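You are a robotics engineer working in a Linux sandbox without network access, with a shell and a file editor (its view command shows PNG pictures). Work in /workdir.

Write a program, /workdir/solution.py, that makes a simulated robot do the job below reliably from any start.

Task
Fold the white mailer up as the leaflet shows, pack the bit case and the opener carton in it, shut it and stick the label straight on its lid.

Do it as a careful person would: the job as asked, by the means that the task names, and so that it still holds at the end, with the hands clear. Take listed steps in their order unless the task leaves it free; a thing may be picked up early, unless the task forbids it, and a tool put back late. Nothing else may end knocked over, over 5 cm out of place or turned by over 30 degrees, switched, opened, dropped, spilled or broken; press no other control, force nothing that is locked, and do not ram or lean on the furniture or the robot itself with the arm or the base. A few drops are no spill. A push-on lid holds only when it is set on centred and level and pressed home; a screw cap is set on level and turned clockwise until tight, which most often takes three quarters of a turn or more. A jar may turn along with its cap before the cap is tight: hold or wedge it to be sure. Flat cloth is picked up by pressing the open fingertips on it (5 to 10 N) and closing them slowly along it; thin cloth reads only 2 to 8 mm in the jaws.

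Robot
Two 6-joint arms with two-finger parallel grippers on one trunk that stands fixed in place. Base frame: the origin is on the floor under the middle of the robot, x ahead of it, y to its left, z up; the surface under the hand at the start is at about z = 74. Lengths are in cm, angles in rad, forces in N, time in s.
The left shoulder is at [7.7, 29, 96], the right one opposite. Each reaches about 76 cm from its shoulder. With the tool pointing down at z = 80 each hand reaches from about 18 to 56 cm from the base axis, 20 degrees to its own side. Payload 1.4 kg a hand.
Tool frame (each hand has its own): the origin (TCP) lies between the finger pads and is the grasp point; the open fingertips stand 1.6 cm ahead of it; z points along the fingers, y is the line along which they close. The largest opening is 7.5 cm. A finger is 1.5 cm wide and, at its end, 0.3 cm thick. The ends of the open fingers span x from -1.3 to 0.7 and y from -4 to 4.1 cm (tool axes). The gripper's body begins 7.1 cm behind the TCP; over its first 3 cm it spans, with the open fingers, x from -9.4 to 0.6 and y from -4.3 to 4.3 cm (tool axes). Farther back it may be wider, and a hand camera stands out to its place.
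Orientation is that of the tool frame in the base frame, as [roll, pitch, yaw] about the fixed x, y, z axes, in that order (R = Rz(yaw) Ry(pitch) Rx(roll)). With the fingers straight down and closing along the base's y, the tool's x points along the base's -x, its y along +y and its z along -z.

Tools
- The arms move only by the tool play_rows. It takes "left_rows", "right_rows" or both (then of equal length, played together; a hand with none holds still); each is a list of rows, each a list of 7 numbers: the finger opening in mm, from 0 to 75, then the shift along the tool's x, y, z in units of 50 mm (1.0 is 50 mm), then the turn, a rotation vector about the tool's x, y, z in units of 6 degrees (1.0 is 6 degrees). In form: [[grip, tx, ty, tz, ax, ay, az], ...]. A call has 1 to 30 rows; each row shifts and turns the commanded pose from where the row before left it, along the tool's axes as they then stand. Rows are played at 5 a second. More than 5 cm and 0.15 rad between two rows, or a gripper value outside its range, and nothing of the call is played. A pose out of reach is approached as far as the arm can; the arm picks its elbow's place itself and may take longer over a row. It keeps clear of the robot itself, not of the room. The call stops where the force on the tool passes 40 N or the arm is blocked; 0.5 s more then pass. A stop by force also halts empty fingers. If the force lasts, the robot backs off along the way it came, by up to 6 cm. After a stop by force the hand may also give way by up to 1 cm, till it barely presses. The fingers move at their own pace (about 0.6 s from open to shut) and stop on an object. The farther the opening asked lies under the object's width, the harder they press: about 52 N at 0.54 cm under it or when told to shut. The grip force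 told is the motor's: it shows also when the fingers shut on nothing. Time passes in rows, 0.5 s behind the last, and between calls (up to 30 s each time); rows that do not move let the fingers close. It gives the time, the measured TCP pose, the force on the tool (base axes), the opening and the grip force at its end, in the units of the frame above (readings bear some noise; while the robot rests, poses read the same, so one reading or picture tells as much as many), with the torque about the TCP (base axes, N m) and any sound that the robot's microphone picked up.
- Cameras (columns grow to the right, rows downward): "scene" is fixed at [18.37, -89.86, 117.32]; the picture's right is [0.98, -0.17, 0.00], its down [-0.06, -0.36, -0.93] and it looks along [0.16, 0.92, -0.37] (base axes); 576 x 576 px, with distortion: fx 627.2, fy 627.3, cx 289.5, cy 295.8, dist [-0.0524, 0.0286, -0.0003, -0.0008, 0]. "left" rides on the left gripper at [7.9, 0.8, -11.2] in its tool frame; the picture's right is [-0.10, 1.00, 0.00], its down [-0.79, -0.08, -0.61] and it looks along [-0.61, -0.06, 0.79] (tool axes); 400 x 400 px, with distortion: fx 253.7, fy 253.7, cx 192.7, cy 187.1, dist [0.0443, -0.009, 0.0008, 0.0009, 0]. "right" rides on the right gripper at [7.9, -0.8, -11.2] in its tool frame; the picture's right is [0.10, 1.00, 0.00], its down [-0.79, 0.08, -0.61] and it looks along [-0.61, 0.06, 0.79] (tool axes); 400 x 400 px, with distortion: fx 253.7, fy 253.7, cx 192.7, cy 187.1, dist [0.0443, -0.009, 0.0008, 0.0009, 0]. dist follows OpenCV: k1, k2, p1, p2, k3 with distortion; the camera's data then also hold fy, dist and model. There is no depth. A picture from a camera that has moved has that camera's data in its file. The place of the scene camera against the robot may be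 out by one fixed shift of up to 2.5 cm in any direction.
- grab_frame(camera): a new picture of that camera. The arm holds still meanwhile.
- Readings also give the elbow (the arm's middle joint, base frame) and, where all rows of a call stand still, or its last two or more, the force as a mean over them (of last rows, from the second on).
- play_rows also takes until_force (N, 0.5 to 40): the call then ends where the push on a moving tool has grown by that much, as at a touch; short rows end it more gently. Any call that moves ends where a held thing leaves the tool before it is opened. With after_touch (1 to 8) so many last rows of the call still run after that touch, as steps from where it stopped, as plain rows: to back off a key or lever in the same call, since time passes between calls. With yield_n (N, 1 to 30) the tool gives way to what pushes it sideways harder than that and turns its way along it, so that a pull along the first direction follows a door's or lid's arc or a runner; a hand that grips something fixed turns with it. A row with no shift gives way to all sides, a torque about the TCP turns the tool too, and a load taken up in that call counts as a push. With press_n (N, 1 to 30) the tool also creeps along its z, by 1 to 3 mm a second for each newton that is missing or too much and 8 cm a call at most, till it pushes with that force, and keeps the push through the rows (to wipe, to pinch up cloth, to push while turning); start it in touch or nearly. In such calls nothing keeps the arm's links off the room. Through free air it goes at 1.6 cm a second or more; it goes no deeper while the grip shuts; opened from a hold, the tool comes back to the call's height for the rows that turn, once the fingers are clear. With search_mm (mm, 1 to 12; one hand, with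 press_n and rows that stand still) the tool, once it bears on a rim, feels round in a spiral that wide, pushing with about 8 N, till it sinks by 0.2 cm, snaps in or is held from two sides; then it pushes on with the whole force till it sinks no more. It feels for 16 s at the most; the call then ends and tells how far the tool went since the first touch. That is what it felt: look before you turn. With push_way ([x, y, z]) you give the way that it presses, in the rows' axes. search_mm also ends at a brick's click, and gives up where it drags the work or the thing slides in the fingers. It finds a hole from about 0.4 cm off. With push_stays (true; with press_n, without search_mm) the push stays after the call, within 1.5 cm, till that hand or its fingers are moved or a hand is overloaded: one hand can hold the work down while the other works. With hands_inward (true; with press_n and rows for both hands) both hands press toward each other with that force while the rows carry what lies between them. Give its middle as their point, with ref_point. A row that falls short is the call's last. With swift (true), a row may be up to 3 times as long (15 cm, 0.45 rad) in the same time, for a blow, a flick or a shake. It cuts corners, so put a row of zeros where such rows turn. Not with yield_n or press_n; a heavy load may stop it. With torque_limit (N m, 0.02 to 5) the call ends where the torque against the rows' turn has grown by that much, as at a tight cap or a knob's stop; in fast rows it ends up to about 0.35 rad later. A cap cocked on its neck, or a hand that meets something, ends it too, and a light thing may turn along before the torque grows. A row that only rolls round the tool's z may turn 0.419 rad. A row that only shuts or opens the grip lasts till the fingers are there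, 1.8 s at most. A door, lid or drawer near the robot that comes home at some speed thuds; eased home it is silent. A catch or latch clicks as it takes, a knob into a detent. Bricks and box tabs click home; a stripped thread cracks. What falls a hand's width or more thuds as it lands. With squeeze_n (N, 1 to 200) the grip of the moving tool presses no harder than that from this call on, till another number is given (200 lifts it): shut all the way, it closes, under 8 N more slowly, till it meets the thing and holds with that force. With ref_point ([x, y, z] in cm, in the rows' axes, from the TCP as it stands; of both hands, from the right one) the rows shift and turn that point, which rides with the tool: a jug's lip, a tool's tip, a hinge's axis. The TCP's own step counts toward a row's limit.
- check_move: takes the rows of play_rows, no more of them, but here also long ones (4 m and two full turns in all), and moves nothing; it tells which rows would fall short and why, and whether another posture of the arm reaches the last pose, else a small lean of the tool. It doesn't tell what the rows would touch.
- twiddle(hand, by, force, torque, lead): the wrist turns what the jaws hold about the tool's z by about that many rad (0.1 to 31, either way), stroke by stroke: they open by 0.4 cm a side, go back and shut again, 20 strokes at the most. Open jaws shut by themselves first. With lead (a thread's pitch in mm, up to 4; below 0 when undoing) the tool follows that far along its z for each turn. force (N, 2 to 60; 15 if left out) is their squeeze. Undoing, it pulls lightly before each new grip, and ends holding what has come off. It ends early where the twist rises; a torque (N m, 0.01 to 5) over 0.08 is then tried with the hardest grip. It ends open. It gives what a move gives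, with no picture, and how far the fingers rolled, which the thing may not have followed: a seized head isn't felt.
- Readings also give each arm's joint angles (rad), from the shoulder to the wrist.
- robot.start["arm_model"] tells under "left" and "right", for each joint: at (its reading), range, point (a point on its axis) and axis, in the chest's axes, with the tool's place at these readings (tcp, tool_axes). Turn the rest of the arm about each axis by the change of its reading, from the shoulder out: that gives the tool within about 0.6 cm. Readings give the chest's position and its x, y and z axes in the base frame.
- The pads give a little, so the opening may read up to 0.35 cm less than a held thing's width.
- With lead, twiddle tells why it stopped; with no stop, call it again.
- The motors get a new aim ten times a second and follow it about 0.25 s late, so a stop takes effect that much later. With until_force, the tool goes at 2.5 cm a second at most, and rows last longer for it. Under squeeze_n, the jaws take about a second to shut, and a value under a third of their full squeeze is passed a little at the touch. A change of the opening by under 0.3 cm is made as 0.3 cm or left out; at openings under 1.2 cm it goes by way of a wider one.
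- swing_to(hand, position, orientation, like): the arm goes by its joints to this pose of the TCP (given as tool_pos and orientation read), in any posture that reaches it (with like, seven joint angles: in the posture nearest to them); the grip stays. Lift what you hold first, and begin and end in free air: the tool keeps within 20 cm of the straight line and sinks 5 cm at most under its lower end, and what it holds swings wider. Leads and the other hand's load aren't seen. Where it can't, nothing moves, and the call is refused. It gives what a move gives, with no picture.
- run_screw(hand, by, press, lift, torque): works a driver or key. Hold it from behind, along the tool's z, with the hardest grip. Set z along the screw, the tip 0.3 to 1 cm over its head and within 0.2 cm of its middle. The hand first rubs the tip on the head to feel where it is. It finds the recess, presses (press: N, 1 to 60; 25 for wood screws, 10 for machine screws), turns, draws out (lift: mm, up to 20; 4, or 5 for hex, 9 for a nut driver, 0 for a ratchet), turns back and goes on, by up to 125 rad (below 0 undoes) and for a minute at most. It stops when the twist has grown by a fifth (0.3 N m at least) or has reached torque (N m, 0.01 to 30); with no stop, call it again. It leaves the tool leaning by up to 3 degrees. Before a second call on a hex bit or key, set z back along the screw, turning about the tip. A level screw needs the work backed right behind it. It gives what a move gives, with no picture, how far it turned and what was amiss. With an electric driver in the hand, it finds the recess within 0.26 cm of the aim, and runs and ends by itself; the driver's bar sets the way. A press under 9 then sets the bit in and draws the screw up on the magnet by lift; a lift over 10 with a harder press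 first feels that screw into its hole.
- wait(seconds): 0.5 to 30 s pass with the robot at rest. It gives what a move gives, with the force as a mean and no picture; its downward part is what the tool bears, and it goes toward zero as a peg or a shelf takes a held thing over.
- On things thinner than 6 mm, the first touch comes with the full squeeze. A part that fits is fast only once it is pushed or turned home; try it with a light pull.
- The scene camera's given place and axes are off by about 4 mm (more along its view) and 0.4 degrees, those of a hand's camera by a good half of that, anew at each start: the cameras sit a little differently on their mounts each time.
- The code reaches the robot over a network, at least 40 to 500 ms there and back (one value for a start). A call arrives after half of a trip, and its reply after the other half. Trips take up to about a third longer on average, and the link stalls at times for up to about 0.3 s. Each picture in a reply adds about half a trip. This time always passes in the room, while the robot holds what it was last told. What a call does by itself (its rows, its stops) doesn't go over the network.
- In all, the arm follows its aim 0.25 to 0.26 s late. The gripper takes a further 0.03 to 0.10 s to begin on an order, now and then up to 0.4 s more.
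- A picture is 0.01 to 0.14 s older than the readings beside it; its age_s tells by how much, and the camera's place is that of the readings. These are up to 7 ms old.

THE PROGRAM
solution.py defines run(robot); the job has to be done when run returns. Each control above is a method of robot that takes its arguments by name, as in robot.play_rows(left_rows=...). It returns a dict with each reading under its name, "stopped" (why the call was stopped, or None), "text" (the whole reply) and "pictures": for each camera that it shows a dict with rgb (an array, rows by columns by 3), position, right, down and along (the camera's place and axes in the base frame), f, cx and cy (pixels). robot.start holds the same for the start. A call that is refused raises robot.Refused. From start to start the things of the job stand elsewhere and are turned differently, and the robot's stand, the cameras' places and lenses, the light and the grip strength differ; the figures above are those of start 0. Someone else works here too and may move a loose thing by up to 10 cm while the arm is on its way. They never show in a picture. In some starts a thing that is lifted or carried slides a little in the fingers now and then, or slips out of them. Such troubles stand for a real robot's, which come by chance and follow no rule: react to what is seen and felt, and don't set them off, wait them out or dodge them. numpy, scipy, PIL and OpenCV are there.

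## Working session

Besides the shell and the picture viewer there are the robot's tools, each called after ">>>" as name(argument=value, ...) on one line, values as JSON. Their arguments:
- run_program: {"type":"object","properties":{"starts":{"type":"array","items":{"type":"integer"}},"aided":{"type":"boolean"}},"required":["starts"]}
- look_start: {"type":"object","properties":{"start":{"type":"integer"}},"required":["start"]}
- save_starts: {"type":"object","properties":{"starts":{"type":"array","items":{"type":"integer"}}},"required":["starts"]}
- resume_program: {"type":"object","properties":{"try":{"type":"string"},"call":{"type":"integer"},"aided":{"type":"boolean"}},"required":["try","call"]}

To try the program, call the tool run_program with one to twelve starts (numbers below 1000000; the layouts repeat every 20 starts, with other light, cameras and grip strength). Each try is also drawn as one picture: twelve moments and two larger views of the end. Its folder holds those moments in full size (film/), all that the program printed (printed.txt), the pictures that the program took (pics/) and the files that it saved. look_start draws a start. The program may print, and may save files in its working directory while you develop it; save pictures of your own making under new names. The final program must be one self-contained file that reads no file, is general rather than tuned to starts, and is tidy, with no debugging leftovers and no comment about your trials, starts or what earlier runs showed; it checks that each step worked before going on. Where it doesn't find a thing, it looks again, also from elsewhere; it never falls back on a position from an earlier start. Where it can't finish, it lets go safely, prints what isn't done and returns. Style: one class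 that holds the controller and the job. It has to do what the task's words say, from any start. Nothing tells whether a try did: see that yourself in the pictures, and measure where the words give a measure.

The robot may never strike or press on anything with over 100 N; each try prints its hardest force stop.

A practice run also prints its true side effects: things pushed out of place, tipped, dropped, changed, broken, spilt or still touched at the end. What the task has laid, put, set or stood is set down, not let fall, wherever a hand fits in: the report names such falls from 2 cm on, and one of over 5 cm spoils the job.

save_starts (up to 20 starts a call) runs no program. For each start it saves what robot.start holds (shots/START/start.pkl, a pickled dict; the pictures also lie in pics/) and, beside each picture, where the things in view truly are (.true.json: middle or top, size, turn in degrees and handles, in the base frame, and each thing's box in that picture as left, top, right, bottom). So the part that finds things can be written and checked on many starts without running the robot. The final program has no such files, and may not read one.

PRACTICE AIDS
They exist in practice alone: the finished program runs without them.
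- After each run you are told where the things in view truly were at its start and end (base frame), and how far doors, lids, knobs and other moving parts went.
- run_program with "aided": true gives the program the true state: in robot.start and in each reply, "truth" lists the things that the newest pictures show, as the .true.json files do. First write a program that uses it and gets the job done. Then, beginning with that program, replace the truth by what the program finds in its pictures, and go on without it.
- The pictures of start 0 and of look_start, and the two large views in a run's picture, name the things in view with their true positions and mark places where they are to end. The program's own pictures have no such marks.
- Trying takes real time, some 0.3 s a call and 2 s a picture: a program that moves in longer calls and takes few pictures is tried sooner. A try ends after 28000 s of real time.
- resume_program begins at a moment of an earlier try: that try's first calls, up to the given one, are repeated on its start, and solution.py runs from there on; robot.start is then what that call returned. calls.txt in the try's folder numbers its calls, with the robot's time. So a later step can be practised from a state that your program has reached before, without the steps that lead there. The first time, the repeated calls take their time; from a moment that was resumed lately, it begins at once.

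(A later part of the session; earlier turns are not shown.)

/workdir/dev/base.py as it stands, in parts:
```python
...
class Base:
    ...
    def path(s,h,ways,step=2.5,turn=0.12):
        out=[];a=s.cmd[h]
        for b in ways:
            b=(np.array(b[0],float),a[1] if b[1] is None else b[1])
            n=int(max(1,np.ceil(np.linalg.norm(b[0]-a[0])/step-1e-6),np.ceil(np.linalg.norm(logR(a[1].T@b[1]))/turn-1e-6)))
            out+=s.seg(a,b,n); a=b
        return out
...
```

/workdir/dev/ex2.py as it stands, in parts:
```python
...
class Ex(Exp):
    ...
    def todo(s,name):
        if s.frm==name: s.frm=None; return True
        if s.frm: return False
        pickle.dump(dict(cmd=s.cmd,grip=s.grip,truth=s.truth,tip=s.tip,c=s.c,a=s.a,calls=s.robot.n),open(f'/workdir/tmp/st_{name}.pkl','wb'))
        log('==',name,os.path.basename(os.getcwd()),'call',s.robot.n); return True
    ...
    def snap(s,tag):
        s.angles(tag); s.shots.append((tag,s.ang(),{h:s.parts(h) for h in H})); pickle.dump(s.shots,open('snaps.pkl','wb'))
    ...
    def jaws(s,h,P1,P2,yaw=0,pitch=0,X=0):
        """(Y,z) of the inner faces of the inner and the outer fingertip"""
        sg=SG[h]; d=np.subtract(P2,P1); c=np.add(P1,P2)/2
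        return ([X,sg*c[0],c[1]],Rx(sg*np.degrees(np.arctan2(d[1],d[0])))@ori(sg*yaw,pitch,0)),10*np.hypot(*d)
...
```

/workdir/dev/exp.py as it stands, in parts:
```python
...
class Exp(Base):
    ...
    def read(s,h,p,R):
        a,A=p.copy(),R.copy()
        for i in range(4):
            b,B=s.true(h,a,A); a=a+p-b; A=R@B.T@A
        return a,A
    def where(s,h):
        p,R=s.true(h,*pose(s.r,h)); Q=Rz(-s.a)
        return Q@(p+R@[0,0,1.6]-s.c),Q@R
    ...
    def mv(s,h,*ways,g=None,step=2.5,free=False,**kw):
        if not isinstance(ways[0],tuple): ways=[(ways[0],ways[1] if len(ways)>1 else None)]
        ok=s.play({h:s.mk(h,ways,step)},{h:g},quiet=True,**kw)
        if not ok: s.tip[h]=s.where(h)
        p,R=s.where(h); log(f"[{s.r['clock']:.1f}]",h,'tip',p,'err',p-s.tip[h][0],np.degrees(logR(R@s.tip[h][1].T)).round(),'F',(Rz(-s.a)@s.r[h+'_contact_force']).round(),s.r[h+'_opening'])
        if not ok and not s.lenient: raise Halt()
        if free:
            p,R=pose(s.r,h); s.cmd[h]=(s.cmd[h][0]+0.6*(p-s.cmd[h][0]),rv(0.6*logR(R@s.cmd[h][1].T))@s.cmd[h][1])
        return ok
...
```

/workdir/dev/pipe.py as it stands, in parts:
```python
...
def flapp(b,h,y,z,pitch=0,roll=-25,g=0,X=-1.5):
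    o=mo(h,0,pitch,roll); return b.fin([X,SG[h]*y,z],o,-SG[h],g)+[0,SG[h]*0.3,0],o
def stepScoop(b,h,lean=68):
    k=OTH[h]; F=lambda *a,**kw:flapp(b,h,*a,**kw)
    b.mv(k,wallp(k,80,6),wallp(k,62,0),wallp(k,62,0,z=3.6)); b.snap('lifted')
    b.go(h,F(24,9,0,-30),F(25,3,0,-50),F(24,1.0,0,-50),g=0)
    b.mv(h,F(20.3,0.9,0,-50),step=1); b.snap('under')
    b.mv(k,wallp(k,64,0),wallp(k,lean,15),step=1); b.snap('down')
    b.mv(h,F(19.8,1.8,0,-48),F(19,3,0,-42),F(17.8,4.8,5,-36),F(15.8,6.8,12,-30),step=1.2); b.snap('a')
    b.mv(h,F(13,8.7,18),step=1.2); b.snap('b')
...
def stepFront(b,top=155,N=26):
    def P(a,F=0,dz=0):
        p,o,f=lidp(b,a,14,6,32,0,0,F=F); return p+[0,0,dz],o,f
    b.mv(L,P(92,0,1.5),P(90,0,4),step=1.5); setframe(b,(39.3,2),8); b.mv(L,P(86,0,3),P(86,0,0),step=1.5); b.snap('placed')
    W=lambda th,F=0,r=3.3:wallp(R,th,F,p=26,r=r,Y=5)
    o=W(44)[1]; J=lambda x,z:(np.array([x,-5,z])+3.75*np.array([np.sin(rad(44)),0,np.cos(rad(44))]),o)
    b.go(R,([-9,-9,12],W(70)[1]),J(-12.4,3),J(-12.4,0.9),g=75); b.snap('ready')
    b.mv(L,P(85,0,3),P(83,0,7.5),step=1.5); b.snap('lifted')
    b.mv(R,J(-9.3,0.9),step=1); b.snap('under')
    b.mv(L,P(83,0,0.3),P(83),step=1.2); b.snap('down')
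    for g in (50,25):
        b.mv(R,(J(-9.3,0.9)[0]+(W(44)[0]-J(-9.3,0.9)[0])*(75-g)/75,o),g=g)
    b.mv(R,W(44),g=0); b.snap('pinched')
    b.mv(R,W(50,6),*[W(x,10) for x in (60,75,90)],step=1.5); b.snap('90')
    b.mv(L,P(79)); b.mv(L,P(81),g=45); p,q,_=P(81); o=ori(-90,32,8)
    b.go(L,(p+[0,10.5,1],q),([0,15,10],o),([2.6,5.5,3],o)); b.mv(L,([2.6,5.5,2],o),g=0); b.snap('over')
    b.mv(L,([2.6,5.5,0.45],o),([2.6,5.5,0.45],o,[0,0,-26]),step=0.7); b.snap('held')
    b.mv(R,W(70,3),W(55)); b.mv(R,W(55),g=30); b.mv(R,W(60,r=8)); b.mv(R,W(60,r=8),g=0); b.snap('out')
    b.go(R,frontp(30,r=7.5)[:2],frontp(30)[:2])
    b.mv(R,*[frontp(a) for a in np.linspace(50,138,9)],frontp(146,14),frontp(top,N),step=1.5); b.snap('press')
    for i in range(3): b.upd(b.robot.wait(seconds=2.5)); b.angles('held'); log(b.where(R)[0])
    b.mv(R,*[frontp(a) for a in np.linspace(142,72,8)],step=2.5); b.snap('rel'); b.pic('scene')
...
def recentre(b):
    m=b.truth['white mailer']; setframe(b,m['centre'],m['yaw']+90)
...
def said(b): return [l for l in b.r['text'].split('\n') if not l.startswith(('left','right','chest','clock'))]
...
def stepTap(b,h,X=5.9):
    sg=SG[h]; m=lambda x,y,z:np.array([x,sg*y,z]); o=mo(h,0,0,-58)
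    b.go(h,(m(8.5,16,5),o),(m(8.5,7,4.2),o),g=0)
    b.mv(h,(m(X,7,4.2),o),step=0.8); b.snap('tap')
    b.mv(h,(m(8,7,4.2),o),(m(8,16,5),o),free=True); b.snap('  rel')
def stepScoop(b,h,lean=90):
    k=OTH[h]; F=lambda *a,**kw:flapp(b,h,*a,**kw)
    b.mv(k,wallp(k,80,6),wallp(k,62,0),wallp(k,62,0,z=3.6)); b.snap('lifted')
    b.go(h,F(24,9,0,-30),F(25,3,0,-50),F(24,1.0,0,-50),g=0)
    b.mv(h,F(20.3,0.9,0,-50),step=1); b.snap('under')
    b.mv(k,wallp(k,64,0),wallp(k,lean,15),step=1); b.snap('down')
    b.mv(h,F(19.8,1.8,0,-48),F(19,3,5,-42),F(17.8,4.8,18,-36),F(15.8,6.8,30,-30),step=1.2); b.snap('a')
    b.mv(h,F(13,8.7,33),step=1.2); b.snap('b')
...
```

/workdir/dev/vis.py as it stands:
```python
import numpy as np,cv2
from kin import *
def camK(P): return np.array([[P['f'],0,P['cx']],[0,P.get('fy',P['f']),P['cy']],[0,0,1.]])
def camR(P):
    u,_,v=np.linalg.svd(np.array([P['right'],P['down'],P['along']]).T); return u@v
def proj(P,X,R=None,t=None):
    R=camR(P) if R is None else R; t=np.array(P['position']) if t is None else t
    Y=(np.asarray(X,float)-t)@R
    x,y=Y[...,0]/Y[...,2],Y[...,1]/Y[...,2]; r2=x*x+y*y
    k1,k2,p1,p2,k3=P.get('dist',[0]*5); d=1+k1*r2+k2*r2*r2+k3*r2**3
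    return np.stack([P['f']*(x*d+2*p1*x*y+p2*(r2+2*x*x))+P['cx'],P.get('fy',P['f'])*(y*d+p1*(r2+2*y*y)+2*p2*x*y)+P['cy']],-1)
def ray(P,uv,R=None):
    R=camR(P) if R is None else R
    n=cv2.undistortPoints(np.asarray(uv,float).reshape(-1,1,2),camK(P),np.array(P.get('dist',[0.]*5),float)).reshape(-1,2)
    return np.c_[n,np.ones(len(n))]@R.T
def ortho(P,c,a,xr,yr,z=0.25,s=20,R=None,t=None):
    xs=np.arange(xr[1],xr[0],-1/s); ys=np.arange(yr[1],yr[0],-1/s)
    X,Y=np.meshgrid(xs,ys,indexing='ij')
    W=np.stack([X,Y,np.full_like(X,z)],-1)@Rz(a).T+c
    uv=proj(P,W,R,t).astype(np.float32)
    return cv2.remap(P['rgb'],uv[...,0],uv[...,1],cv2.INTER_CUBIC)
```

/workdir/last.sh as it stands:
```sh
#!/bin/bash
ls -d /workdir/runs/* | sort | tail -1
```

```bash
cd /workdir && cat $(./last.sh)/log.txt | cut -c1-200; cat dev/hm.py | head -40
```

```text
[83.9] left tip [ 6.64  6.39 12.21] err [-0.13 -0.11 -0.11] [0. 0. 0.] F [ 2. -1. -0.] 0.21
[85.2] left tip [ 6.67  6.41 16.  ] err [-0.1  -0.09 -0.32] [0. 0. 0.] F [ 0. -0. -2.] 0.21
[86.9] left tip [ 6.73  6.57 12.28] err [-0.04  0.07 -0.04] [ 0. -0. -0.] F [ 3. -0.  0.] 0.21
    placed back=97 lid=-25 Lbear=-43 Lwing=5 | box [ 0.1  -0.01  0.3 ] 0 1
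[91.4] right tip [-9.9  -5.05  3.45] err [-0.11 -0.05 -0.15] [-0.  0. -0.] F [-0. -1.  3.] 7.5
    ready back=97 lid=-25 Lbear=-43 Lwing=5 | box [0.  0.  0.3] 0 1
[93.3] left tip [ 7.01  6.66 18.57] err [ 0.04  0.16 -0.18] [ 1. -0.  0.] F [-7.  1. -1.] 0.21
    lifted back=82 lid=-26 Lbear=-43 Lwing=5 | box [0.34 0.26 5.2 ] 0 15
[94.8] right tip [-6.59 -4.95  3.48] err [ 0.11  0.05 -0.12] [ 0.  0. -0.] F [-2. -1.  2.] 7.5
    under back=84 lid=-29 Lbear=-43 Lwing=5 | box [0.93 0.17 5.2 ] 0 16
[96.8] left tip [ 6.98  6.46 12.89] err [ 0.21 -0.04 -0.23] [ 0. -1. -0.] F [-4.  2. -0.] 0.21
    down back=105 lid=-30 Lbear=-43 Lwing=4 | box [ 1.3  -0.08  1.4 ] 0 3
[98.2] right tip [-7.06 -4.95  3.04] err [-0.01  0.05 -0.16] [-0.  0.  0.] F [-1. -1.  3.] 4.99
[99.7] right tip [-7.55 -4.97  2.45] err [-0.13  0.03 -0.36] [-0.  0.  1.] F [-1. -1.  2.] 2.51
[101.1] right tip [-7.25 -4.53  2.89] err [0.52 0.47 0.47] [ 1. -2.  1.] F [-0.  0.  3.] 0.25
    pinched front=43 back=99 lid=-26 Lbear=-43 Lwing=4 | box [1.07 0.45 0.5 ] 0 1
[102.6] left tip [ 6.85  6.61 12.45] err [ 0.09  0.11 -0.17] [ 1. -0. -0.] F [-3.  1.  1.] 4.49
[105.7] right tip [-4.61 -4.67  3.77] err [0.79 0.33 0.34] [ 1. -2.  0.] F [-3. -3. 19.] 0.25
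    90 front=86 back=93 lid=-25 Lbear=-43 Lwing=11 | box [1.17 0.44 0.1 ] 0 0
   near {'lid': (-0.3, 'mid', array([3., 6., 3.])), 'tuck': (-0.0, 'fin', array([ 6.,  8., 13.])), 'Lwing': (-0.3, 'mid', array([3., 6., 3.])), 'back': (-0.3, 'mid', array([3., 6., 3.])), 'Lbear': (0.
[109.4] left tip [2.2  5.58 2.97] err [-0.4   0.08 -0.03] [ 0.  0. -0.] F [-4.  2.  1.] 4.49
[110.9] left tip [2.59 5.61 1.99] err [-0.01  0.11 -0.01] [ 0.  0. -0.] F [-2.  0.  1.] 0.0
    over front=86 back=89 lid=-25 Lbear=-43 Lwing=11 | box [0.  0.  0.1] 0 0
[113.4] left tip [ 2.2   5.98 -0.38] err [-0.4   0.48 -0.83] [1. 1. 1.] F [-3.  3. 27.] 0.0
    held front=86 back=89 lid=-25 Lbear=-43 Lwing=11 | box [0.  0.  0.1] 0 0
[115.7] right cmd [32.83 -3.79 78.77] err [ 0.28 -0.05  0.52] rot [-0.8  3.1 -0. ] F [-6.1, -2.1, 11.9] open 0.25 ['stopped in row 7 (right hand): the force on the tool passed its limit at 43 N (the r
[115.7] right tip [-7.13 -5.1   3.32] err [0. 0. 0.] [0. 0. 0.] F [-6. -1. 12.] 0.25
import numpy as np,cv2
from vis import *
from scipy.spatial import ConvexHull
def boxp(x,y,z): return np.array([[a,b,c] for a in x for b in y for c in z],float)
def cyl(c,r,ax,l0,l1,n=12):
    a=np.eye(3)[ax];u=np.eye(3)[(ax+1)%3];v=np.eye(3)[(ax+2)%3]
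    return np.array([np.array(c)+a*l+r*(u*np.cos(t)+v*np.sin(t)) for l in (l0,l1) for t in np.arange(n)*2*np.pi/n])
def hand(h,p,R,g=7.5):
    """convex parts in the base frame; p is the TCP"""
    s=SG[h]; parts=[]
    for k in (1,-1):
        y=g/2
        parts.append([(x,k*(y+t),z) for x,z,T in [(0.6,1.6,.3),(-0.6,1.6,.3),(0.6,-0.7,.5),(-2.4,-0.7,.5)] for t in (0,T)])
        parts.append([(x,k*(y+t),z) for x,z,T in [(0.6,-0.7,.5),(-2.4,-0.7,.5),(0.6,-5.5,2),(-4.6,-3.3,.6),(-4.6,-5.5,2)] for t in (0,T)])
        parts.append([(x,k*(y+t),z) for x,z,T in [(-4.6,-3.3,.6),(-9.4,-5.5,.6),(0.6,-5.5,2),(0.6,-7.1,2),(-9.4,-7.1,2)] for t in (0,T)])
    parts.append(boxp((-9.0,0.4),(-4.3,4.3),(-7.1,-9.3)))
    parts.append(cyl((-4.4,0,0),2.9,2,-9.3,-18.6))
    parts.append(boxp((-1.5,7.0),(s*0.8-.4,s*0.8+.4),(-11.0,-12.2)))
    parts.append(boxp((6.9,9.5),(s*0.8-1.1,s*0.8+1.1),(-10.4,-13.0)))
    out=[np.array(a,float)@R.T+p for a in parts]
    q,_=aik(h,p,R); _,_,P,A=afk(h,q,True)
    R4=np.c_[A[4]*s,A[3],np.cross(A[4]*s,A[3])]; W=P[4]
    out.append(cyl((0,0,0),2.9,0,3.3,8.3)@R4.T+W)
    out.append(boxp((-3.5,5),(-2.5,2.5),(1,6))@R4.T+W)
    out.append(cyl((0,0,7.4),3.2,1,-3.5,3.5)@R4.T+W)
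    d=P[3]-P[2]; d/=np.linalg.norm(d); F=np.c_[d,A[3],np.cross(d,A[3])]
    out.append(boxp((0,25),(-3,3),(-2.5,3.5))@F.T+P[2])
    return out
def wire(im,P,parts,col,k=1):
    for a in parts:
        uv=proj(P,a)*k+(k-1)/2
        cv2.polylines(im,[cv2.convexHull(uv.astype(np.int32))],True,col,1)
if __name__=='__main__':
    import pickle
    from base import pose
    ims=[]
    for s in (0,2,13):
        st=pickle.load(open(f'/workdir/shots/{s}/start.pkl','rb')); P=st['pictures']['scene']; k=3
        im=cv2.resize((255*(P['rgb'][:,:,::-1]/255.)**0.6).astype(np.uint8),None,fx=k,fy=k,interpolation=cv2.INTER_CUBIC)
        p,R=pose(st,'right'); wire(im,P,hand('right',p,R),(0,255,0),k)
```

View /workdir/runs/077_start11/film.png

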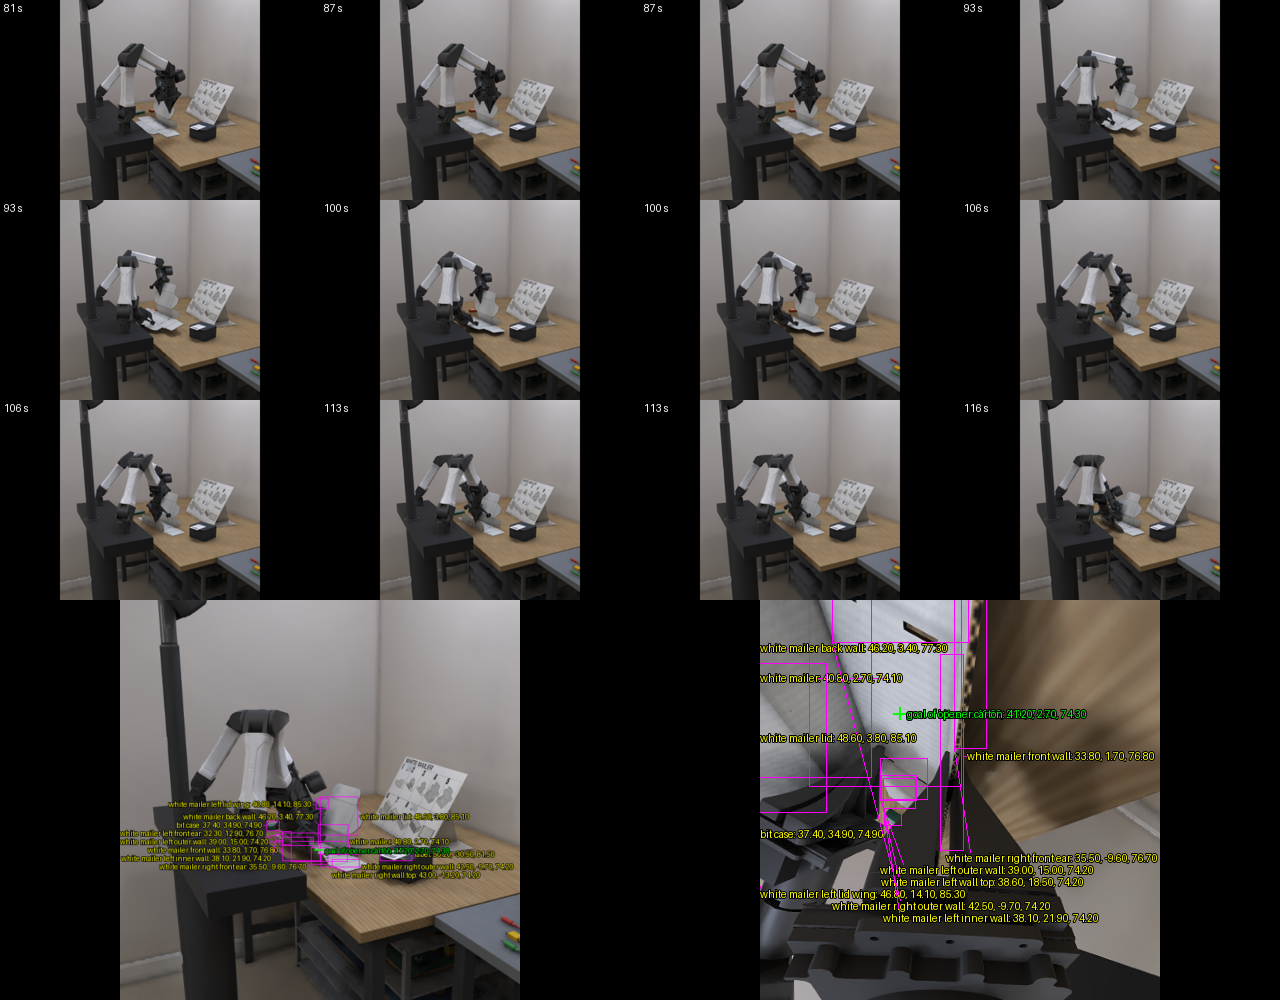

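```bash
cd /workdir && python - <<'E'
s=open('dev/pipe.py').read()
i=s.rindex("b.mv(R,W(70,3),W(55)); b.mv(R,W(55),g=30); b.mv(R,W(60,r=8)); b.mv(R,W(60,r=8),g=0); b.snap('out')")
s=s[:i]+s[i:].replace("b.mv(R,W(70,3),W(55)); b.mv(R,W(55),g=30); b.mv(R,W(60,r=8)); b.mv(R,W(60,r=8),g=0); b.snap('out')","b.mv(R,W(88,r=3.8)); b.mv(R,W(88,r=3.8),g=20); b.mv(R,W(72,r=4.5),W(60,r=8),free=True); b.mv(R,W(60,r=8),g=0); b.snap('out')")
open('dev/pipe.py','w').write(s)
E
```

```text
(no output)
```

>>> resume_program(try="075_start11", call=36, aided=true)

```text
start 11: the program ran to its end; ended at 227 s after 66 calls; force stops 0; side effects: swap box front is still touched; picture: runs/078_start11/film.png
truly, at the start (base frame, cm): white mailer middle [37.8, 2.7, 74.1], turned -87.0 degrees; bit case middle [37.4, 34.9, 74.9], turned -164.0 degrees; white mailer inside top [38.2, 2.7, 74.3], turned -87.0 degrees; opener carton middle [54.1, 35.6, 74.9], turned -175.0 degrees; label middle [50.2, -30.5, 81.5], turned -74.0 degrees; white mailer left inner wall middle [36.9, 22.1, 74.1], turned to 0.0 degrees (shut 90.0, open 0.0); white mailer left wall top middle [37.0, 18.6, 74.1], turned to 0.0 degrees (shut 90.0, open 0.0); white mailer left outer wall middle [37.2, 15.1, 74.1], turned to -0.0 degrees (shut 90.0, open 0.0); white mailer left front ear middle [28.8, 13.6, 74.1], turned to -0.0 degrees (shut 90.0, open 0.0); white mailer left back ear middle [45.6, 14.4, 74.1], turned to 0.0 degrees (shut 90.0, open 0.0); white mailer left lid wing middle [54.2, 14.0, 74.1], turned to 0.0 degrees (shut 90.0, open 0.0); white mailer front wall middle [29.3, 2.3, 74.1], turned to 0.0 degrees (shut 90.0, open 0.0); white mailer back wall middle [46.3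, 3.1, 74.1], turned to -0.0 degrees (shut 90.0, open 0.0); label feeder middle [54.3, -29.3, 77.7], turned -74.0 degrees; white mailer right inner wall middle [38.7, -16.7, 74.1], turned to 0.0 degrees (shut 90.0, open 0.0); white mailer lid middle [54.7, 3.5, 74.1], turned to -0.0 degrees (shut 90.0, open 0.0)
truly, at the end (base frame, cm): white mailer middle [41.1, 1.9, 74.2], turned -82.0 degrees; bit case middle [37.4, 34.9, 74.9], turned -164.0 degrees; white mailer inside top [41.5, 2.0, 74.3], turned -82.0 degrees; opener carton middle [54.1, 35.6, 74.9], turned -175.0 degrees; label middle [50.2, -30.5, 81.5], turned -74.0 degrees; white mailer left inner wall middle [39.7, 12.1, 80.9], turned to 56.9 degrees (shut 90.0, open 0.0); white mailer front wall middle [35.7, 1.2, 77.3], turned to 89.5 degrees (shut 90.0, open 0.0); white mailer right front ear middle [36.0, -9.9, 77.2], turned to -29.9 degrees (shut 90.0, open 0.0); white mailer left wall top middle [39.3, 15.0, 79.4], turned to 49.2 degrees (shut 90.0, open 0.0); white mailer left front ear middle [36.8, 10.6, 77.2], turned to 86.1 degrees (shut 90.0, open 0.0); white mailer left outer wall middle [39.5, 13.1, 76.6], turned to 51.3 degrees (shut 90.0, open 0.0); white mailer left back ear middle [43.1, 11.5, 77.4], turned to 85.7 degrees (shut 90.0, open 0.0); white mailer left lid wing middle [48.0, 13.4, 85.1], turned to 11.0 degrees (shut 90.0, open 0.0); white mailer right outer wall middle [42.7, -10.5, 74.2], turned to 0.1 degrees (shut 90.0, open 0.0); white mailer back wall middle [46.7, 2.7, 77.3], turned to 84.1 degrees (shut 90.0, open 0.0); white mailer right wall top middle [43.2, -13.9, 74.2], turned to 0.1 degrees (shut 90.0, open 0.0)
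truly, parts that move: white mailer left inner wall turns from 90 (shut) to 0 (open) degrees: 0 at the start, 0 to 90.8 on the way, 56.9 at the end; white mailer left wall top turns from 90 (shut) to 0 (open) degrees: 0 at the start, 0 to 89 on the way, 49.2 at the end; white mailer left outer wall turns from 90 (shut) to 0 (open) degrees: -0 at the start, -0 to 90.4 on the way, 51.3 at the end; white mailer left front ear turns from 90 (shut) to 0 (open) degrees: -0 at the start, -70.1 to 145.2 on the way, 86.1 at the end; white mailer left back ear turns from 90 (shut) to 0 (open) degrees: 0 at the start, -42.8 to 148.1 on the way, 85.7 at the end; white mailer left lid wing turns from 90 (shut) to 0 (open) degrees: 0 at the start, 0 to 11.2 on the way, 11 at the end; white mailer front wall turns from 90 (shut) to 0 (open) degrees: 0 at the start, 0 to 158.6 on the way, 89.5 at the end; white mailer back wall turns from 90 (shut) to 0 (open) degrees: -0 at the start, -0 to 111.9 on the way, 84.1 at the end
```

```bash
cd /workdir && grep -v ' tip \[' $(./last.sh)/log.txt | cut -c1-220 | tail -n +9
```

```text
    over front=86 back=89 lid=-26 Lbear=-43 Lwing=11 | box [0.  0.  0.1] 0 0
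    held front=86 back=89 lid=-26 Lbear=-43 Lwing=11 | box [0.  0.  0.1] 0 0
    out front=50 back=89 lid=-26 Lbear=-43 Lwing=11 | box [0.  0.  0.1] 0 0
    press front=147 back=89 lid=-26? Lfear=-25 Lbear=-43 Lwing=11 | box [0.  0.  0.1] 0 0
    held front=159 back=89 lid=-26? Lfear=-70 Lbear=-43 Lwing=11 | box [0.  0.  0.1] 0 0
    rel front=93 back=89 lid=-26 Lfear=-38 Lbear=-43 Lwing=11 | box [0.  0.  0.1] 0 0
== pinch3 078_start11 call 60
    pinch front=92 back=89 lid=-26 Lfear=-38 Lbear=-43 Lwing=11 | box [0.  0.  0.1] 0 0
    out front=92 back=89 lid=-26? Lfear=-38? Lbear=-43 Lwing=11 | box [0.  0.  0.2] 0 0
== ears3 078_start11 call 67
    bear front=92 back=81 lid=-26 Lfear=-38 Lbear=148 Lwing=11 | box [0.  0.  0.2] 0 0
    held front=92 back=81 lid=-26 Lfear=-38 Lbear=148 Lwing=11 | box [0.  0.  0.2] 0 0
      rel front=92 back=81 lid=-26? Lfear=-38 Lbear=86 Lwing=11 | box [0.  0.  0.2] 0 0
    fear front=92 back=81 lid=-26? Lfear=145 Lbear=86 Lwing=11? | box [0.  0.  0.2] 0 0
    held front=92 back=81 lid=-26? Lfear=145 Lbear=86 Lwing=11? | box [0.  0.  0.2] 0 0
      rel front=92 back=81 lid=-26? Lfear=84 Lbear=86 Lwing=11? | box [0.  0.  0.2] 0 0
== scoop3 078_start11 call 76
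    lifted front=62 back=81 lid=-26? Lfear=84 Lbear=86 Lwing=11 | box [-0.09 -0.59  2.7 ] -2 3
    under front=62 back=81 lid=-26? Lfear=84 Lbear=86 Lwing=11? Louter=2 | box [-0.07 -1.1   2.5 ] -2 4
    down front=90 back=81 lid=-26? Lfear=84 Lbear=86 Lwing=11? Louter=2 Ltop=4 Linner=4 | box [ 0.4  -0.67  0.2 ] -1 0
    a front=90 back=81 lid=-26? Lfear=84 Lbear=86 Lwing=11 Louter=22 Ltop=35 Linner=15 | box [ 0.4  -0.67  0.2 ] -1 1
    b front=90 back=81 lid=-26? Lfear=86 Lbear=86 Lwing=11 Louter=45 Ltop=31 Linner=12 | box [ 0.4  -0.67  0.2 ] -1 0
== half3 078_start11 call 82
    c front=90 back=81 lid=-26? Lfear=89 Lbear=89 Lwing=11 Louter=87 Ltop=22 Linner=7 | box [0.  0.  0.1] 0 0
    d front=90 back=81 lid=-26? Lfear=90 Lbear=90 Lwing=11 Louter=90 Ltop=67 Linner=18 | box [0.  0.  0.1] 0 0
    r front=90 back=82 lid=-26? Lfear=90 Lbear=90 Lwing=11 Louter=90 Ltop=71 Linner=24 | box [0.  0.  0.1] 0 0
    r front=90 back=82 lid=-26? Lfear=90 Lbear=90 Lwing=11 Louter=90 Ltop=76 Linner=36 | box [0.  0.  0.1] 0 0
    r front=90 back=82 lid=-26? Lfear=90 Lbear=90 Lwing=11 Louter=90 Ltop=80 Linner=41 | box [0.  0.  0.1] 0 0
    r front=90 back=83 lid=-26? Lfear=90 Lbear=90 Lwing=11 Louter=90 Ltop=84 Linner=52 | box [0.  0.  0.1] 0 0
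    r front=90 back=84 lid=-26? Lfear=90 Lbear=90 Lwing=11 Louter=90 Ltop=87 Linner=59 | box [0.  0.  0.2] 0 0
    r front=90 back=84 lid=-26? Lfear=90 Lbear=90 Lwing=11 Louter=90 Ltop=89 Linner=71 | box [0.  0.  0.1] 0 0
    r front=90 back=84 lid=-26? Lfear=90 Lbear=90 Lwing=11 Louter=90 Ltop=83 Linner=82 | box [0.  0.  0.1] 0 0
    shut front=90 back=84 lid=-26? Lfear=90 Lbear=90 Lwing=11 Louter=90 Ltop=81 Linner=86 | box [0.  0.  0.1] 0 0
[] 1.63
    w front=90 back=84 lid=-26? Lfear=90 Lbear=90 Lwing=11 Louter=90 Ltop=79 Linner=88 | box [0.  0.  0.1] 0 0
[] 1.59
    w front=90 back=84 lid=-26? Lfear=90 Lbear=90 Lwing=11 Louter=90 Ltop=77 Linner=91 | box [0.  0.  0.1] 0 0
    open front=90 back=84 lid=-26? Lfear=89 Lbear=89 Lwing=11 Louter=88 Ltop=69 Linner=90 | box [ 0.1  -0.01  0.2 ] 0 0
    up front=90 back=84 lid=-26? Lfear=86 Lbear=86 Lwing=11 Louter=52 Ltop=49 Linner=57 | box [ 0.1  -0.01  0.2 ] 0 0
    press front=90 back=84 lid=-26? Lfear=86 Lbear=88 Lwing=11 Louter=52 Ltop=51 Linner=67 | box [ 0.1  -0.01  0.1 ] 0 0
    rel front=90 back=84 lid=-26? Lfear=86 Lbear=86 Lwing=11 Louter=51 Ltop=49 Linner=57 | box [ 0.1  -0.01  0.2 ] 0 0
== left3 078_start11 call 102
```

```bash
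cd /workdir && cat >> dev/pipe.py <<'E'
def stepRoll2(b,h,X=-1,p=33,N=12):
    recentre(b)
    def J(P1,P2,step=0.5,**kw):
        w,g=b.jaws(h,P1,P2,pitch=p,X=X); b.mv(h,w,g=g,step=step,**kw); b.snap('r%.1f'%b.r[h+'_opening'])
    F=lambda *a:flapp(b,h,*a,g=65,X=X)
    b.mv(h,F(12,9,p,-20),g=65,step=1.2)
    b.mv(h,F(10,9.7,p,-15),F(7.5,9.7,p,-20),step=1.2); b.snap('c')
    b.mv(h,F(5.3,8.6,p,-22),F(4.0,7.0,p,-22),step=1.2); b.snap('d')
    J((4.0,5.8),(9.8,4.3)); J((4.6,4.2),(9.7,3.7)); J((5.2,3.2),(9.8,3.3)); J((6.0,2.4),(9.8,3.0)); J((6.8,2.5),(9.8,2.9)); J((7.5,2.75),(9.8,2.75)); J((8.1,2.9),(9.6,2.75))
    b.d(h,[0,0,0],g=0,squeeze_n=N); b.snap('shut%.2f'%b.r[h+'_opening'])
    w,g=b.jaws(h,(8.6,2.8),(9.45,2.8),pitch=p,X=X)
    b.mv(h,w); b.snap('level%.2f'%b.r[h+'_opening'])
    for dz in (0.6,1.2,1.8):
        b.mv(h,(w[0]-np.array([0,0,dz]),w[1]),step=0.3); b.snap('down%.2f'%b.r[h+'_opening']); log(said(b),b.r[h+'_contact_force'],b.where(h)[0])
    b.mv(h,(w[0]-np.array([0,0,0.6]),w[1]),g=35,squeeze_n=200); b.snap('open'); b.d(h,[0,0,8]);  b.snap('up')
E
cat > solution.py <<'E'
import sys; sys.path.insert(0,'/workdir/dev')
from pipe import *
def run(robot):
    b=Ex(robot,11,'scoop3'); b.quiet=('Rfear','Rbear','lid','Lwing')
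    b.todo('scoop3'); stepTap(b,L); stepScoop(b,L,90)
    b.todo('half3'); stepRoll2(b,L)
    b.todo('left3')
E
```

```text
(no output)
```

>>> resume_program(try="078_start11", call=76, aided=true)

```text
start 11: the program crashed; ended at 215 s after 18 calls; force stops 0; side effects: swap box front is still touched; swap box left side is still touched; swap box left inner is still touched; picture: runs/079_start11/film.png
truly, at the start (base frame, cm): white mailer middle [37.8, 2.7, 74.1], turned -87.0 degrees; bit case middle [37.4, 34.9, 74.9], turned -164.0 degrees; white mailer inside top [38.2, 2.7, 74.3], turned -87.0 degrees; opener carton middle [54.1, 35.6, 74.9], turned -175.0 degrees; label middle [50.2, -30.5, 81.5], turned -74.0 degrees; white mailer left inner wall middle [36.9, 22.1, 74.1], turned to 0.0 degrees (shut 90.0, open 0.0); white mailer left wall top middle [37.0, 18.6, 74.1], turned to 0.0 degrees (shut 90.0, open 0.0); white mailer left outer wall middle [37.2, 15.1, 74.1], turned to -0.0 degrees (shut 90.0, open 0.0); white mailer left front ear middle [28.8, 13.6, 74.1], turned to -0.0 degrees (shut 90.0, open 0.0); white mailer left back ear middle [45.6, 14.4, 74.1], turned to 0.0 degrees (shut 90.0, open 0.0); white mailer left lid wing middle [54.2, 14.0, 74.1], turned to 0.0 degrees (shut 90.0, open 0.0); white mailer front wall middle [29.3, 2.3, 74.1], turned to 0.0 degrees (shut 90.0, open 0.0); white mailer back wall middle [46.3, 3.1, 74.1], turned to -0.0 degrees (shut 90.0, open 0.0); label feeder middle [54.3, -29.3, 77.7], turned -74.0 degrees; white mailer right inner wall middle [38.7, -16.7, 74.1], turned to 0.0 degrees (shut 90.0, open 0.0); white mailer lid middle [54.7, 3.5, 74.1], turned to -0.0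 degrees (shut 90.0, open 0.0)
truly, at the end (base frame, cm): white mailer middle [40.9, 2.2, 74.1], turned -82.0 degrees; bit case middle [37.4, 34.9, 74.9], turned -164.0 degrees; white mailer inside top [41.3, 2.2, 74.3], turned -82.0 degrees; label middle [50.2, -30.5, 81.5], turned -74.0 degrees; white mailer left inner wall middle [39.9, 9.8, 77.5], turned to 69.9 degrees (shut 90.0, open 0.0); white mailer left outer wall middle [39.7, 11.5, 77.3], turned to 89.0 degrees (shut 90.0, open 0.0); white mailer left wall top middle [39.7, 11.2, 80.4], turned to 91.5 degrees (shut 90.0, open 0.0); white mailer left back ear middle [43.0, 11.6, 77.4], turned to 89.3 degrees (shut 90.0, open 0.0); white mailer front wall middle [35.6, 1.5, 77.3], turned to 89.8 degrees (shut 90.0, open 0.0); white mailer right front ear middle [35.8, -9.7, 77.2], turned to -29.9 degrees (shut 90.0, open 0.0); white mailer right outer wall middle [42.6, -10.2, 74.2], turned to 0.0 degrees (shut 90.0, open 0.0); white mailer back wall middle [46.6, 2.9, 77.3], turned to 84.6 degrees (shut 90.0, open 0.0); white mailer left lid wing middle [48.0, 13.7, 85.0], turned to 15.0 degrees (shut 90.0, open 0.0); white mailer right wall top middle [43.0, -13.7, 74.2], turned to 0.1 degrees (shut 90.0, open 0.0); white mailer right back ear middle [49.6, -7.5, 77.0], turned to -42.4 degrees (shut 90.0, open 0.0); white mailer lid middle [49.9, 3.4, 84.7], turned to -30.3 degrees (shut 90.0, open 0.0)
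truly, parts that move: white mailer left inner wall turns from 90 (shut) to 0 (open) degrees: 0 at the start, 0 to 69.9 on the way, 69.9 at the end; white mailer left wall top turns from 90 (shut) to 0 (open) degrees: 0 at the start, 0 to 92.2 on the way, 91.5 at the end; white mailer left outer wall turns from 90 (shut) to 0 (open) degrees: -0 at the start, -0 to 90.4 on the way, 89 at the end; white mailer left front ear turns from 90 (shut) to 0 (open) degrees: -0 at the start, -70.1 to 145.2 on the way, 89.4 at the end; white mailer left back ear turns from 90 (shut) to 0 (open) degrees: 0 at the start, -42.8 to 148.1 on the way, 89.3 at the end; white mailer left lid wing turns from 90 (shut) to 0 (open) degrees: 0 at the start, 0 to 28.4 on the way, 15 at the end; white mailer front wall turns from 90 (shut) to 0 (open) degrees: 0 at the start, 0 to 158.6 on the way, 89.8 at the end; white mailer back wall turns from 90 (shut) to 0 (open) degrees: -0 at the start, -0 to 111.9 on the way, 84.6 at the end
Traceback (most recent call last):
  File "solution.py", line 6, in run
    b.todo('half3'); stepRoll2(b,L)
                     ~~~~~~~~~^^^^^
  File "/workdir/dev/pipe.py", line 308, in stepRoll2
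    J((4.0,5.8),(9.8,4.3)); J((4.6,4.2),(9.7,3.7)); J((5.2,3.2),(9.8,3.3)); J((6.0,2.4),(9.8,3.0)); J((6.8,2.5),(9.8,2.9)); J((7.5,2.75),(9.8,2.75)); J((8.1,2.9),(9.6,2.75))
                                                                                                                            ~^^^^^^^^^^^^^^^^^^^^^^^
  File "/workdir/dev/pipe.py", line 303, in J
    w,g=b.jaws(h,P1,P2,pitch=p,X=X); b.mv(h,w,g=g,step=step,**kw); b.snap('r%.1f'%b.r[h+'_opening'])
                                     ~~~~^^^^^^^^^^^^^^^^^^^^^^^^
  File "/workdir/dev/exp.py", line 52, in mv
    if not ok and not s.lenient: raise Halt()
                                 ^^^^^^^^^^^^
exp.Halt
```

```bash
cd /workdir && grep -v ' tip \[' $(./last.sh)/log.txt | cut -c1-220
```

```text
   near {'Lwing': (-1.0, 'body', array([8., 7., 4.]))}
    tap front=92 back=92 Lfear=84 Lbear=86 | box [ 0.25 -0.34  0.1 ] -3 0
      rel front=92 back=82 Lfear=84 Lbear=86 | box [ 0.25 -0.34  0.2 ] -3 0
    lifted front=62 back=82 Lfear=84 Lbear=86 | box [-0.09 -0.59  2.9 ] -2 3
    under front=62 back=82 Lfear=84 Lbear=86 | box [-0.01 -0.71  2.9 ] -2 3
    down front=90 back=82 Lfear=84 Lbear=86 Louter=4 Ltop=4 Linner=4 | box [ 0.35 -0.36  0.2 ] -1 0
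    a front=90 back=82 Lfear=84 Lbear=86 Louter=29 Ltop=27 Linner=13 | box [ 0.35 -0.36  0.2 ] -1 0
    b front=90 back=82 Lfear=86 Lbear=86 Louter=52 Ltop=20 Linner=7 | box [ 0.35 -0.36  0.2 ] -1 0
== half3 079_start11 call 85
    c front=90 back=82 Lfear=90 Lbear=90 Louter=90 Ltop=16 Linner=4 | box [0.  0.  0.2] 0 0
    d front=90 back=82 Lfear=90 Lbear=90 Louter=90 Ltop=74 Linner=11 | box [0.  0.  0.1] 0 0
    r6.0 front=90 back=83 Lfear=90 Lbear=90 Louter=90 Ltop=81 Linner=14 | box [0.  0.  0.1] 0 0
    r5.1 front=90 back=83 Lfear=90 Lbear=90 Louter=90 Ltop=87 Linner=27 | box [0.  0.  0.1] 0 0
    r4.7 front=90 back=84 Lfear=90 Lbear=90 Louter=90 Ltop=89 Linner=37 | box [0.  0.  0.1] 0 0
    r3.6 front=90 back=84 Lfear=90 Lbear=90 Louter=90 Ltop=91 Linner=57 | box [0.  0.  0.1] 0 0
    r3.0 front=90 back=84 Lfear=90 Lbear=90 Louter=90 Ltop=92 Linner=63 | box [0.  0.  0.1] 0 0
[215.3] left cmd [37.87 10.7  78.13] err [ 0.54 -0.18  0.28] rot [-0.5 -1.1  0.8] F [0.0, -0.2, -0.8] open 2.14 ['stopped in row 2 (left hand): the held thing left the tool; the commanded pose is now the measured one']
```

```bash
cd /workdir && python - <<'E'
s=open('dev/exp.py').read()
s=s.replace("""        if not ok: s.tip[h]=s.where(h)
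        p,R=s.where(h); log""","""        if not ok: s.tip[h]=s.where(h)
        if not ok and 'held thing' in str(s.r['stopped']): return s.mv(h,ways[-1],g=g,step=step,free=free,**kw)
        p,R=s.where(h); log""")
open('dev/exp.py','w').write(s)
E
cat > solution.py <<'E'
import sys; sys.path.insert(0,'/workdir/dev')
from pipe import *
def run(robot):
    b=Ex(robot,11,'half3'); b.quiet=('Rfear','Rbear','lid','Lwing','Lfear','Lbear')
    b.todo('half3'); stepRoll2(b,L)
    b.todo('left3')
E
```

```text
(no output)
```

>>> resume_program(try="079_start11", call=85, aided=true)

```text
start 11: the program ran to its end; ended at 226 s after 18 calls; force stops 0; side effects: swap box front is still touched; picture: runs/080_start11/film.png
truly, at the start (base frame, cm): white mailer middle [37.8, 2.7, 74.1], turned -87.0 degrees; bit case middle [37.4, 34.9, 74.9], turned -164.0 degrees; white mailer inside top [38.2, 2.7, 74.3], turned -87.0 degrees; opener carton middle [54.1, 35.6, 74.9], turned -175.0 degrees; label middle [50.2, -30.5, 81.5], turned -74.0 degrees; white mailer left inner wall middle [36.9, 22.1, 74.1], turned to 0.0 degrees (shut 90.0, open 0.0); white mailer left wall top middle [37.0, 18.6, 74.1], turned to 0.0 degrees (shut 90.0, open 0.0); white mailer left outer wall middle [37.2, 15.1, 74.1], turned to -0.0 degrees (shut 90.0, open 0.0); white mailer left front ear middle [28.8, 13.6, 74.1], turned to -0.0 degrees (shut 90.0, open 0.0); white mailer left back ear middle [45.6, 14.4, 74.1], turned to 0.0 degrees (shut 90.0, open 0.0); white mailer left lid wing middle [54.2, 14.0, 74.1], turned to 0.0 degrees (shut 90.0, open 0.0); white mailer front wall middle [29.3, 2.3, 74.1], turned to 0.0 degrees (shut 90.0, open 0.0);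 white mailer back wall middle [46.3, 3.1, 74.1], turned to -0.0 degrees (shut 90.0, open 0.0); label feeder middle [54.3, -29.3, 77.7], turned -74.0 degrees; white mailer right inner wall middle [38.7, -16.7, 74.1], turned to 0.0 degrees (shut 90.0, open 0.0); white mailer lid middle [54.7, 3.5, 74.1], turned to -0.0 degrees (shut 90.0, open 0.0)
truly, at the end (base frame, cm): white mailer middle [40.8, 2.3, 74.2], turned -82.0 degrees; bit case middle [37.4, 34.9, 74.9], turned -164.0 degrees; white mailer inside top [41.2, 2.4, 74.3], turned -82.0 degrees; opener carton middle [54.1, 35.6, 74.9], turned -175.0 degrees; label middle [50.2, -30.5, 81.5], turned -74.0 degrees; white mailer left inner wall middle [39.4, 12.4, 80.8], turned to 58.7 degrees (shut 90.0, open 0.0); white mailer front wall middle [35.5, 1.6, 77.3], turned to 89.8 degrees (shut 90.0, open 0.0); white mailer right front ear middle [35.9, -9.6, 77.2], turned to -29.9 degrees (shut 90.0, open 0.0); white mailer left wall top middle [38.9, 15.4, 79.4], turned to 50.7 degrees (shut 90.0, open 0.0); white mailer left front ear middle [36.5, 10.9, 77.2], turned to 86.3 degrees (shut 90.0, open 0.0); white mailer left outer wall middle [39.2, 13.5, 76.6], turned to 51.4 degrees (shut 90.0, open 0.0); white mailer left back ear middle [42.8, 11.9, 77.4], turned to 85.7 degrees (shut 90.0, open 0.0); white mailer right outer wall middle [42.6, -10.1, 74.2], turned to 0.2 degrees (shut 90.0, open 0.0); white mailer left lid wing middle [47.9, 13.9, 85.0], turned to 15.0 degrees (shut 90.0, open 0.0); white mailer back wall middle [46.5, 3.1, 77.3], turned to 84.3 degrees (shut 90.0, open 0.0); white mailer right wall top middle [43.1, -13.5, 74.2], turned to 0.1 degrees (shut 90.0, open 0.0)
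truly, parts that move: white mailer left inner wall turns from 90 (shut) to 0 (open) degrees: 0 at the start, 0 to 103.3 on the way, 58.7 at the end; white mailer left wall top turns from 90 (shut) to 0 (open) degrees: 0 at the start, 0 to 91.6 on the way, 50.7 at the end; white mailer left outer wall turns from 90 (shut) to 0 (open) degrees: -0 at the start, -0 to 90.4 on the way, 51.4 at the end; white mailer left front ear turns from 90 (shut) to 0 (open) degrees: -0 at the start, -0 to 90 on the way, 86.3 at the end; white mailer left back ear turns from 90 (shut) to 0 (open) degrees: 0 at the start, 0 to 90.2 on the way, 85.7 at the end; white mailer left lid wing turns from 90 (shut) to 0 (open) degrees: 0 at the start, 0 to 28.4 on the way, 15 at the end; white mailer front wall turns from 90 (shut) to 0 (open) degrees: 0 at the start, 0 to 92.4 on the way, 89.8 at the end; white mailer back wall turns from 90 (shut) to 0 (open) degrees: -0 at the start, -0 to 92.2 on the way, 84.3 at the end
```

```bash
cd /workdir && grep -v ' tip \[' $(./last.sh)/log.txt | cut -c1-220
```

```text
    c front=90 back=82 Louter=90 Ltop=16 Linner=5 | box [0.  0.  0.1] 0 0
    d front=90 back=82 Louter=90 Ltop=74 Linner=11 | box [0.  0.  0.1] 0 0
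    r6.0 front=90 back=83 Louter=90 Ltop=82 Linner=13 | box [0.  0.  0.1] 0 0
    r5.1 front=90 back=83 Louter=90 Ltop=88 Linner=26 | box [0.  0.  0.1] 0 0
    r4.6 front=90 back=84 Louter=90 Ltop=90 Linner=36 | box [0.  0.  0.1] 0 0
    r3.7 front=90 back=84 Louter=90 Ltop=92 Linner=56 | box [0.  0.  0.1] 0 0
    r3.0 front=90 back=84 Louter=89 Ltop=89 Linner=68 | box [0.  0.  0.1] 0 0
    r2.2 front=90 back=84 Louter=90 Ltop=88 Linner=74 | box [0.  0.  0.2] 0 0
[216.6] left cmd [37.84 11.02 78.2 ] err [ 0.44 -0.04  0.29] rot [-0.5 -1.   0.9] F [0.2, -0.3, 1.3] open 1.4 ['stopped in row 1 (left hand): the held thing left the tool; the commanded pose is now the measured one']
    r1.4 front=90 back=84 Louter=89 Ltop=75 Linner=96 | box [0.  0.  0.2] 0 0
    shut1.40 front=90 back=84 Louter=89 Ltop=75 Linner=96 | box [0.  0.  0.1] 0 0
    level1.40 front=90 back=84 Louter=89 Ltop=75 Linner=97 | box [0.  0.  0.2] 0 0
    down1.43 front=90 back=84 Louter=90 Ltop=73 Linner=99 | box [0.  0.  0.1] 0 0
[] [-3.2, 1.6, 13.5] [-0.63  8.74  2.83]
    down1.45 front=90 back=84 Louter=90 Ltop=72 Linner=100 | box [0.  0.  0.1] 0 0
[] [-5.3, 2.2, 16.8] [-0.43  8.77  2.39]
    down1.38 front=90 back=84 Louter=90 Ltop=71 Linner=103 | box [0.  0.  0.1] 0 0
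[] [-2.5, 1.8, 11.9] [-0.25  8.83  1.7 ]
    open front=90 back=84 Louter=89 Ltop=70 Linner=92 | box [0.  0.  0.2] 0 0
    up front=90 back=84 Louter=51 Ltop=51 Linner=59 | box [-0.09  0.11  0.2 ] 0 0
== left3 080_start11 call 103
```

```bash
cd /workdir && cat >> dev/pipe.py <<'E'
def stepRoll2(b,h,X=-1,p=33):
    recentre(b)
    def J(P1,P2,step=0.5,**kw):
        w,g=b.jaws(h,P1,P2,pitch=p,X=X); b.mv(h,w,g=g,step=step,**kw); b.snap('r%.1f'%b.r[h+'_opening'])
    F=lambda *a:flapp(b,h,*a,g=65,X=X)
    b.mv(h,F(12,9,p,-20),g=65,step=1.2)
    b.mv(h,F(10,9.7,p,-15),F(7.5,9.7,p,-20),step=1.2)
    b.mv(h,F(5.3,8.6,p,-22),F(4.0,7.0,p,-22),step=1.2); b.snap('d')
    J((4.0,5.8),(9.8,4.3)); J((4.6,4.2),(9.7,3.7)); J((5.2,3.2),(9.8,3.3)); J((6.0,2.4),(9.8,2.8)); J((6.8,2.3),(9.8,2.6))
def stepSeat(b,h,X=-1,p=33,N=14,z=2.4):
    Q=lambda y,z,r,F=0:([X,SG[h]*y,z],Rx(SG[h]*r)@ori(0,p,0),[0,0,-F])
    S=lambda t:(b.snap(t+'%.2f'%b.r[h+'_opening']),log(said(b),b.r[h+'_contact_force'],b.where(h)[0]))
    b.mv(h,Q(8.6,z,5),g=0); S('shut')
    b.mv(h,Q(8.8,z,0),Q(9.0,z,-6),step=0.1); S('roll')
    b.mv(h,Q(9.0,z,0),step=0.1); S('level')
    b.mv(h,Q(9.0,z,0),squeeze_n=N); S('light')
    for dz in (0.7,1.4):
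        b.mv(h,Q(9.0,z-dz,0,12),step=0.3); S('down')
    b.mv(h,Q(9,z,0),g=35,squeeze_n=200); b.snap('open'); b.d(h,[0,0,8]);  b.snap('up')
E
cat > solution.py <<'E'
import sys; sys.path.insert(0,'/workdir/dev')
from pipe import *
def run(robot):
    b=Ex(robot,11,'half3'); b.quiet=('Rfear','Rbear','lid','Lwing','Lfear','Lbear')
    b.todo('half3'); stepRoll2(b,L)
    b.todo('seat3'); stepSeat(b,L)
    b.todo('left3')
E
```

```text
(no output)
```

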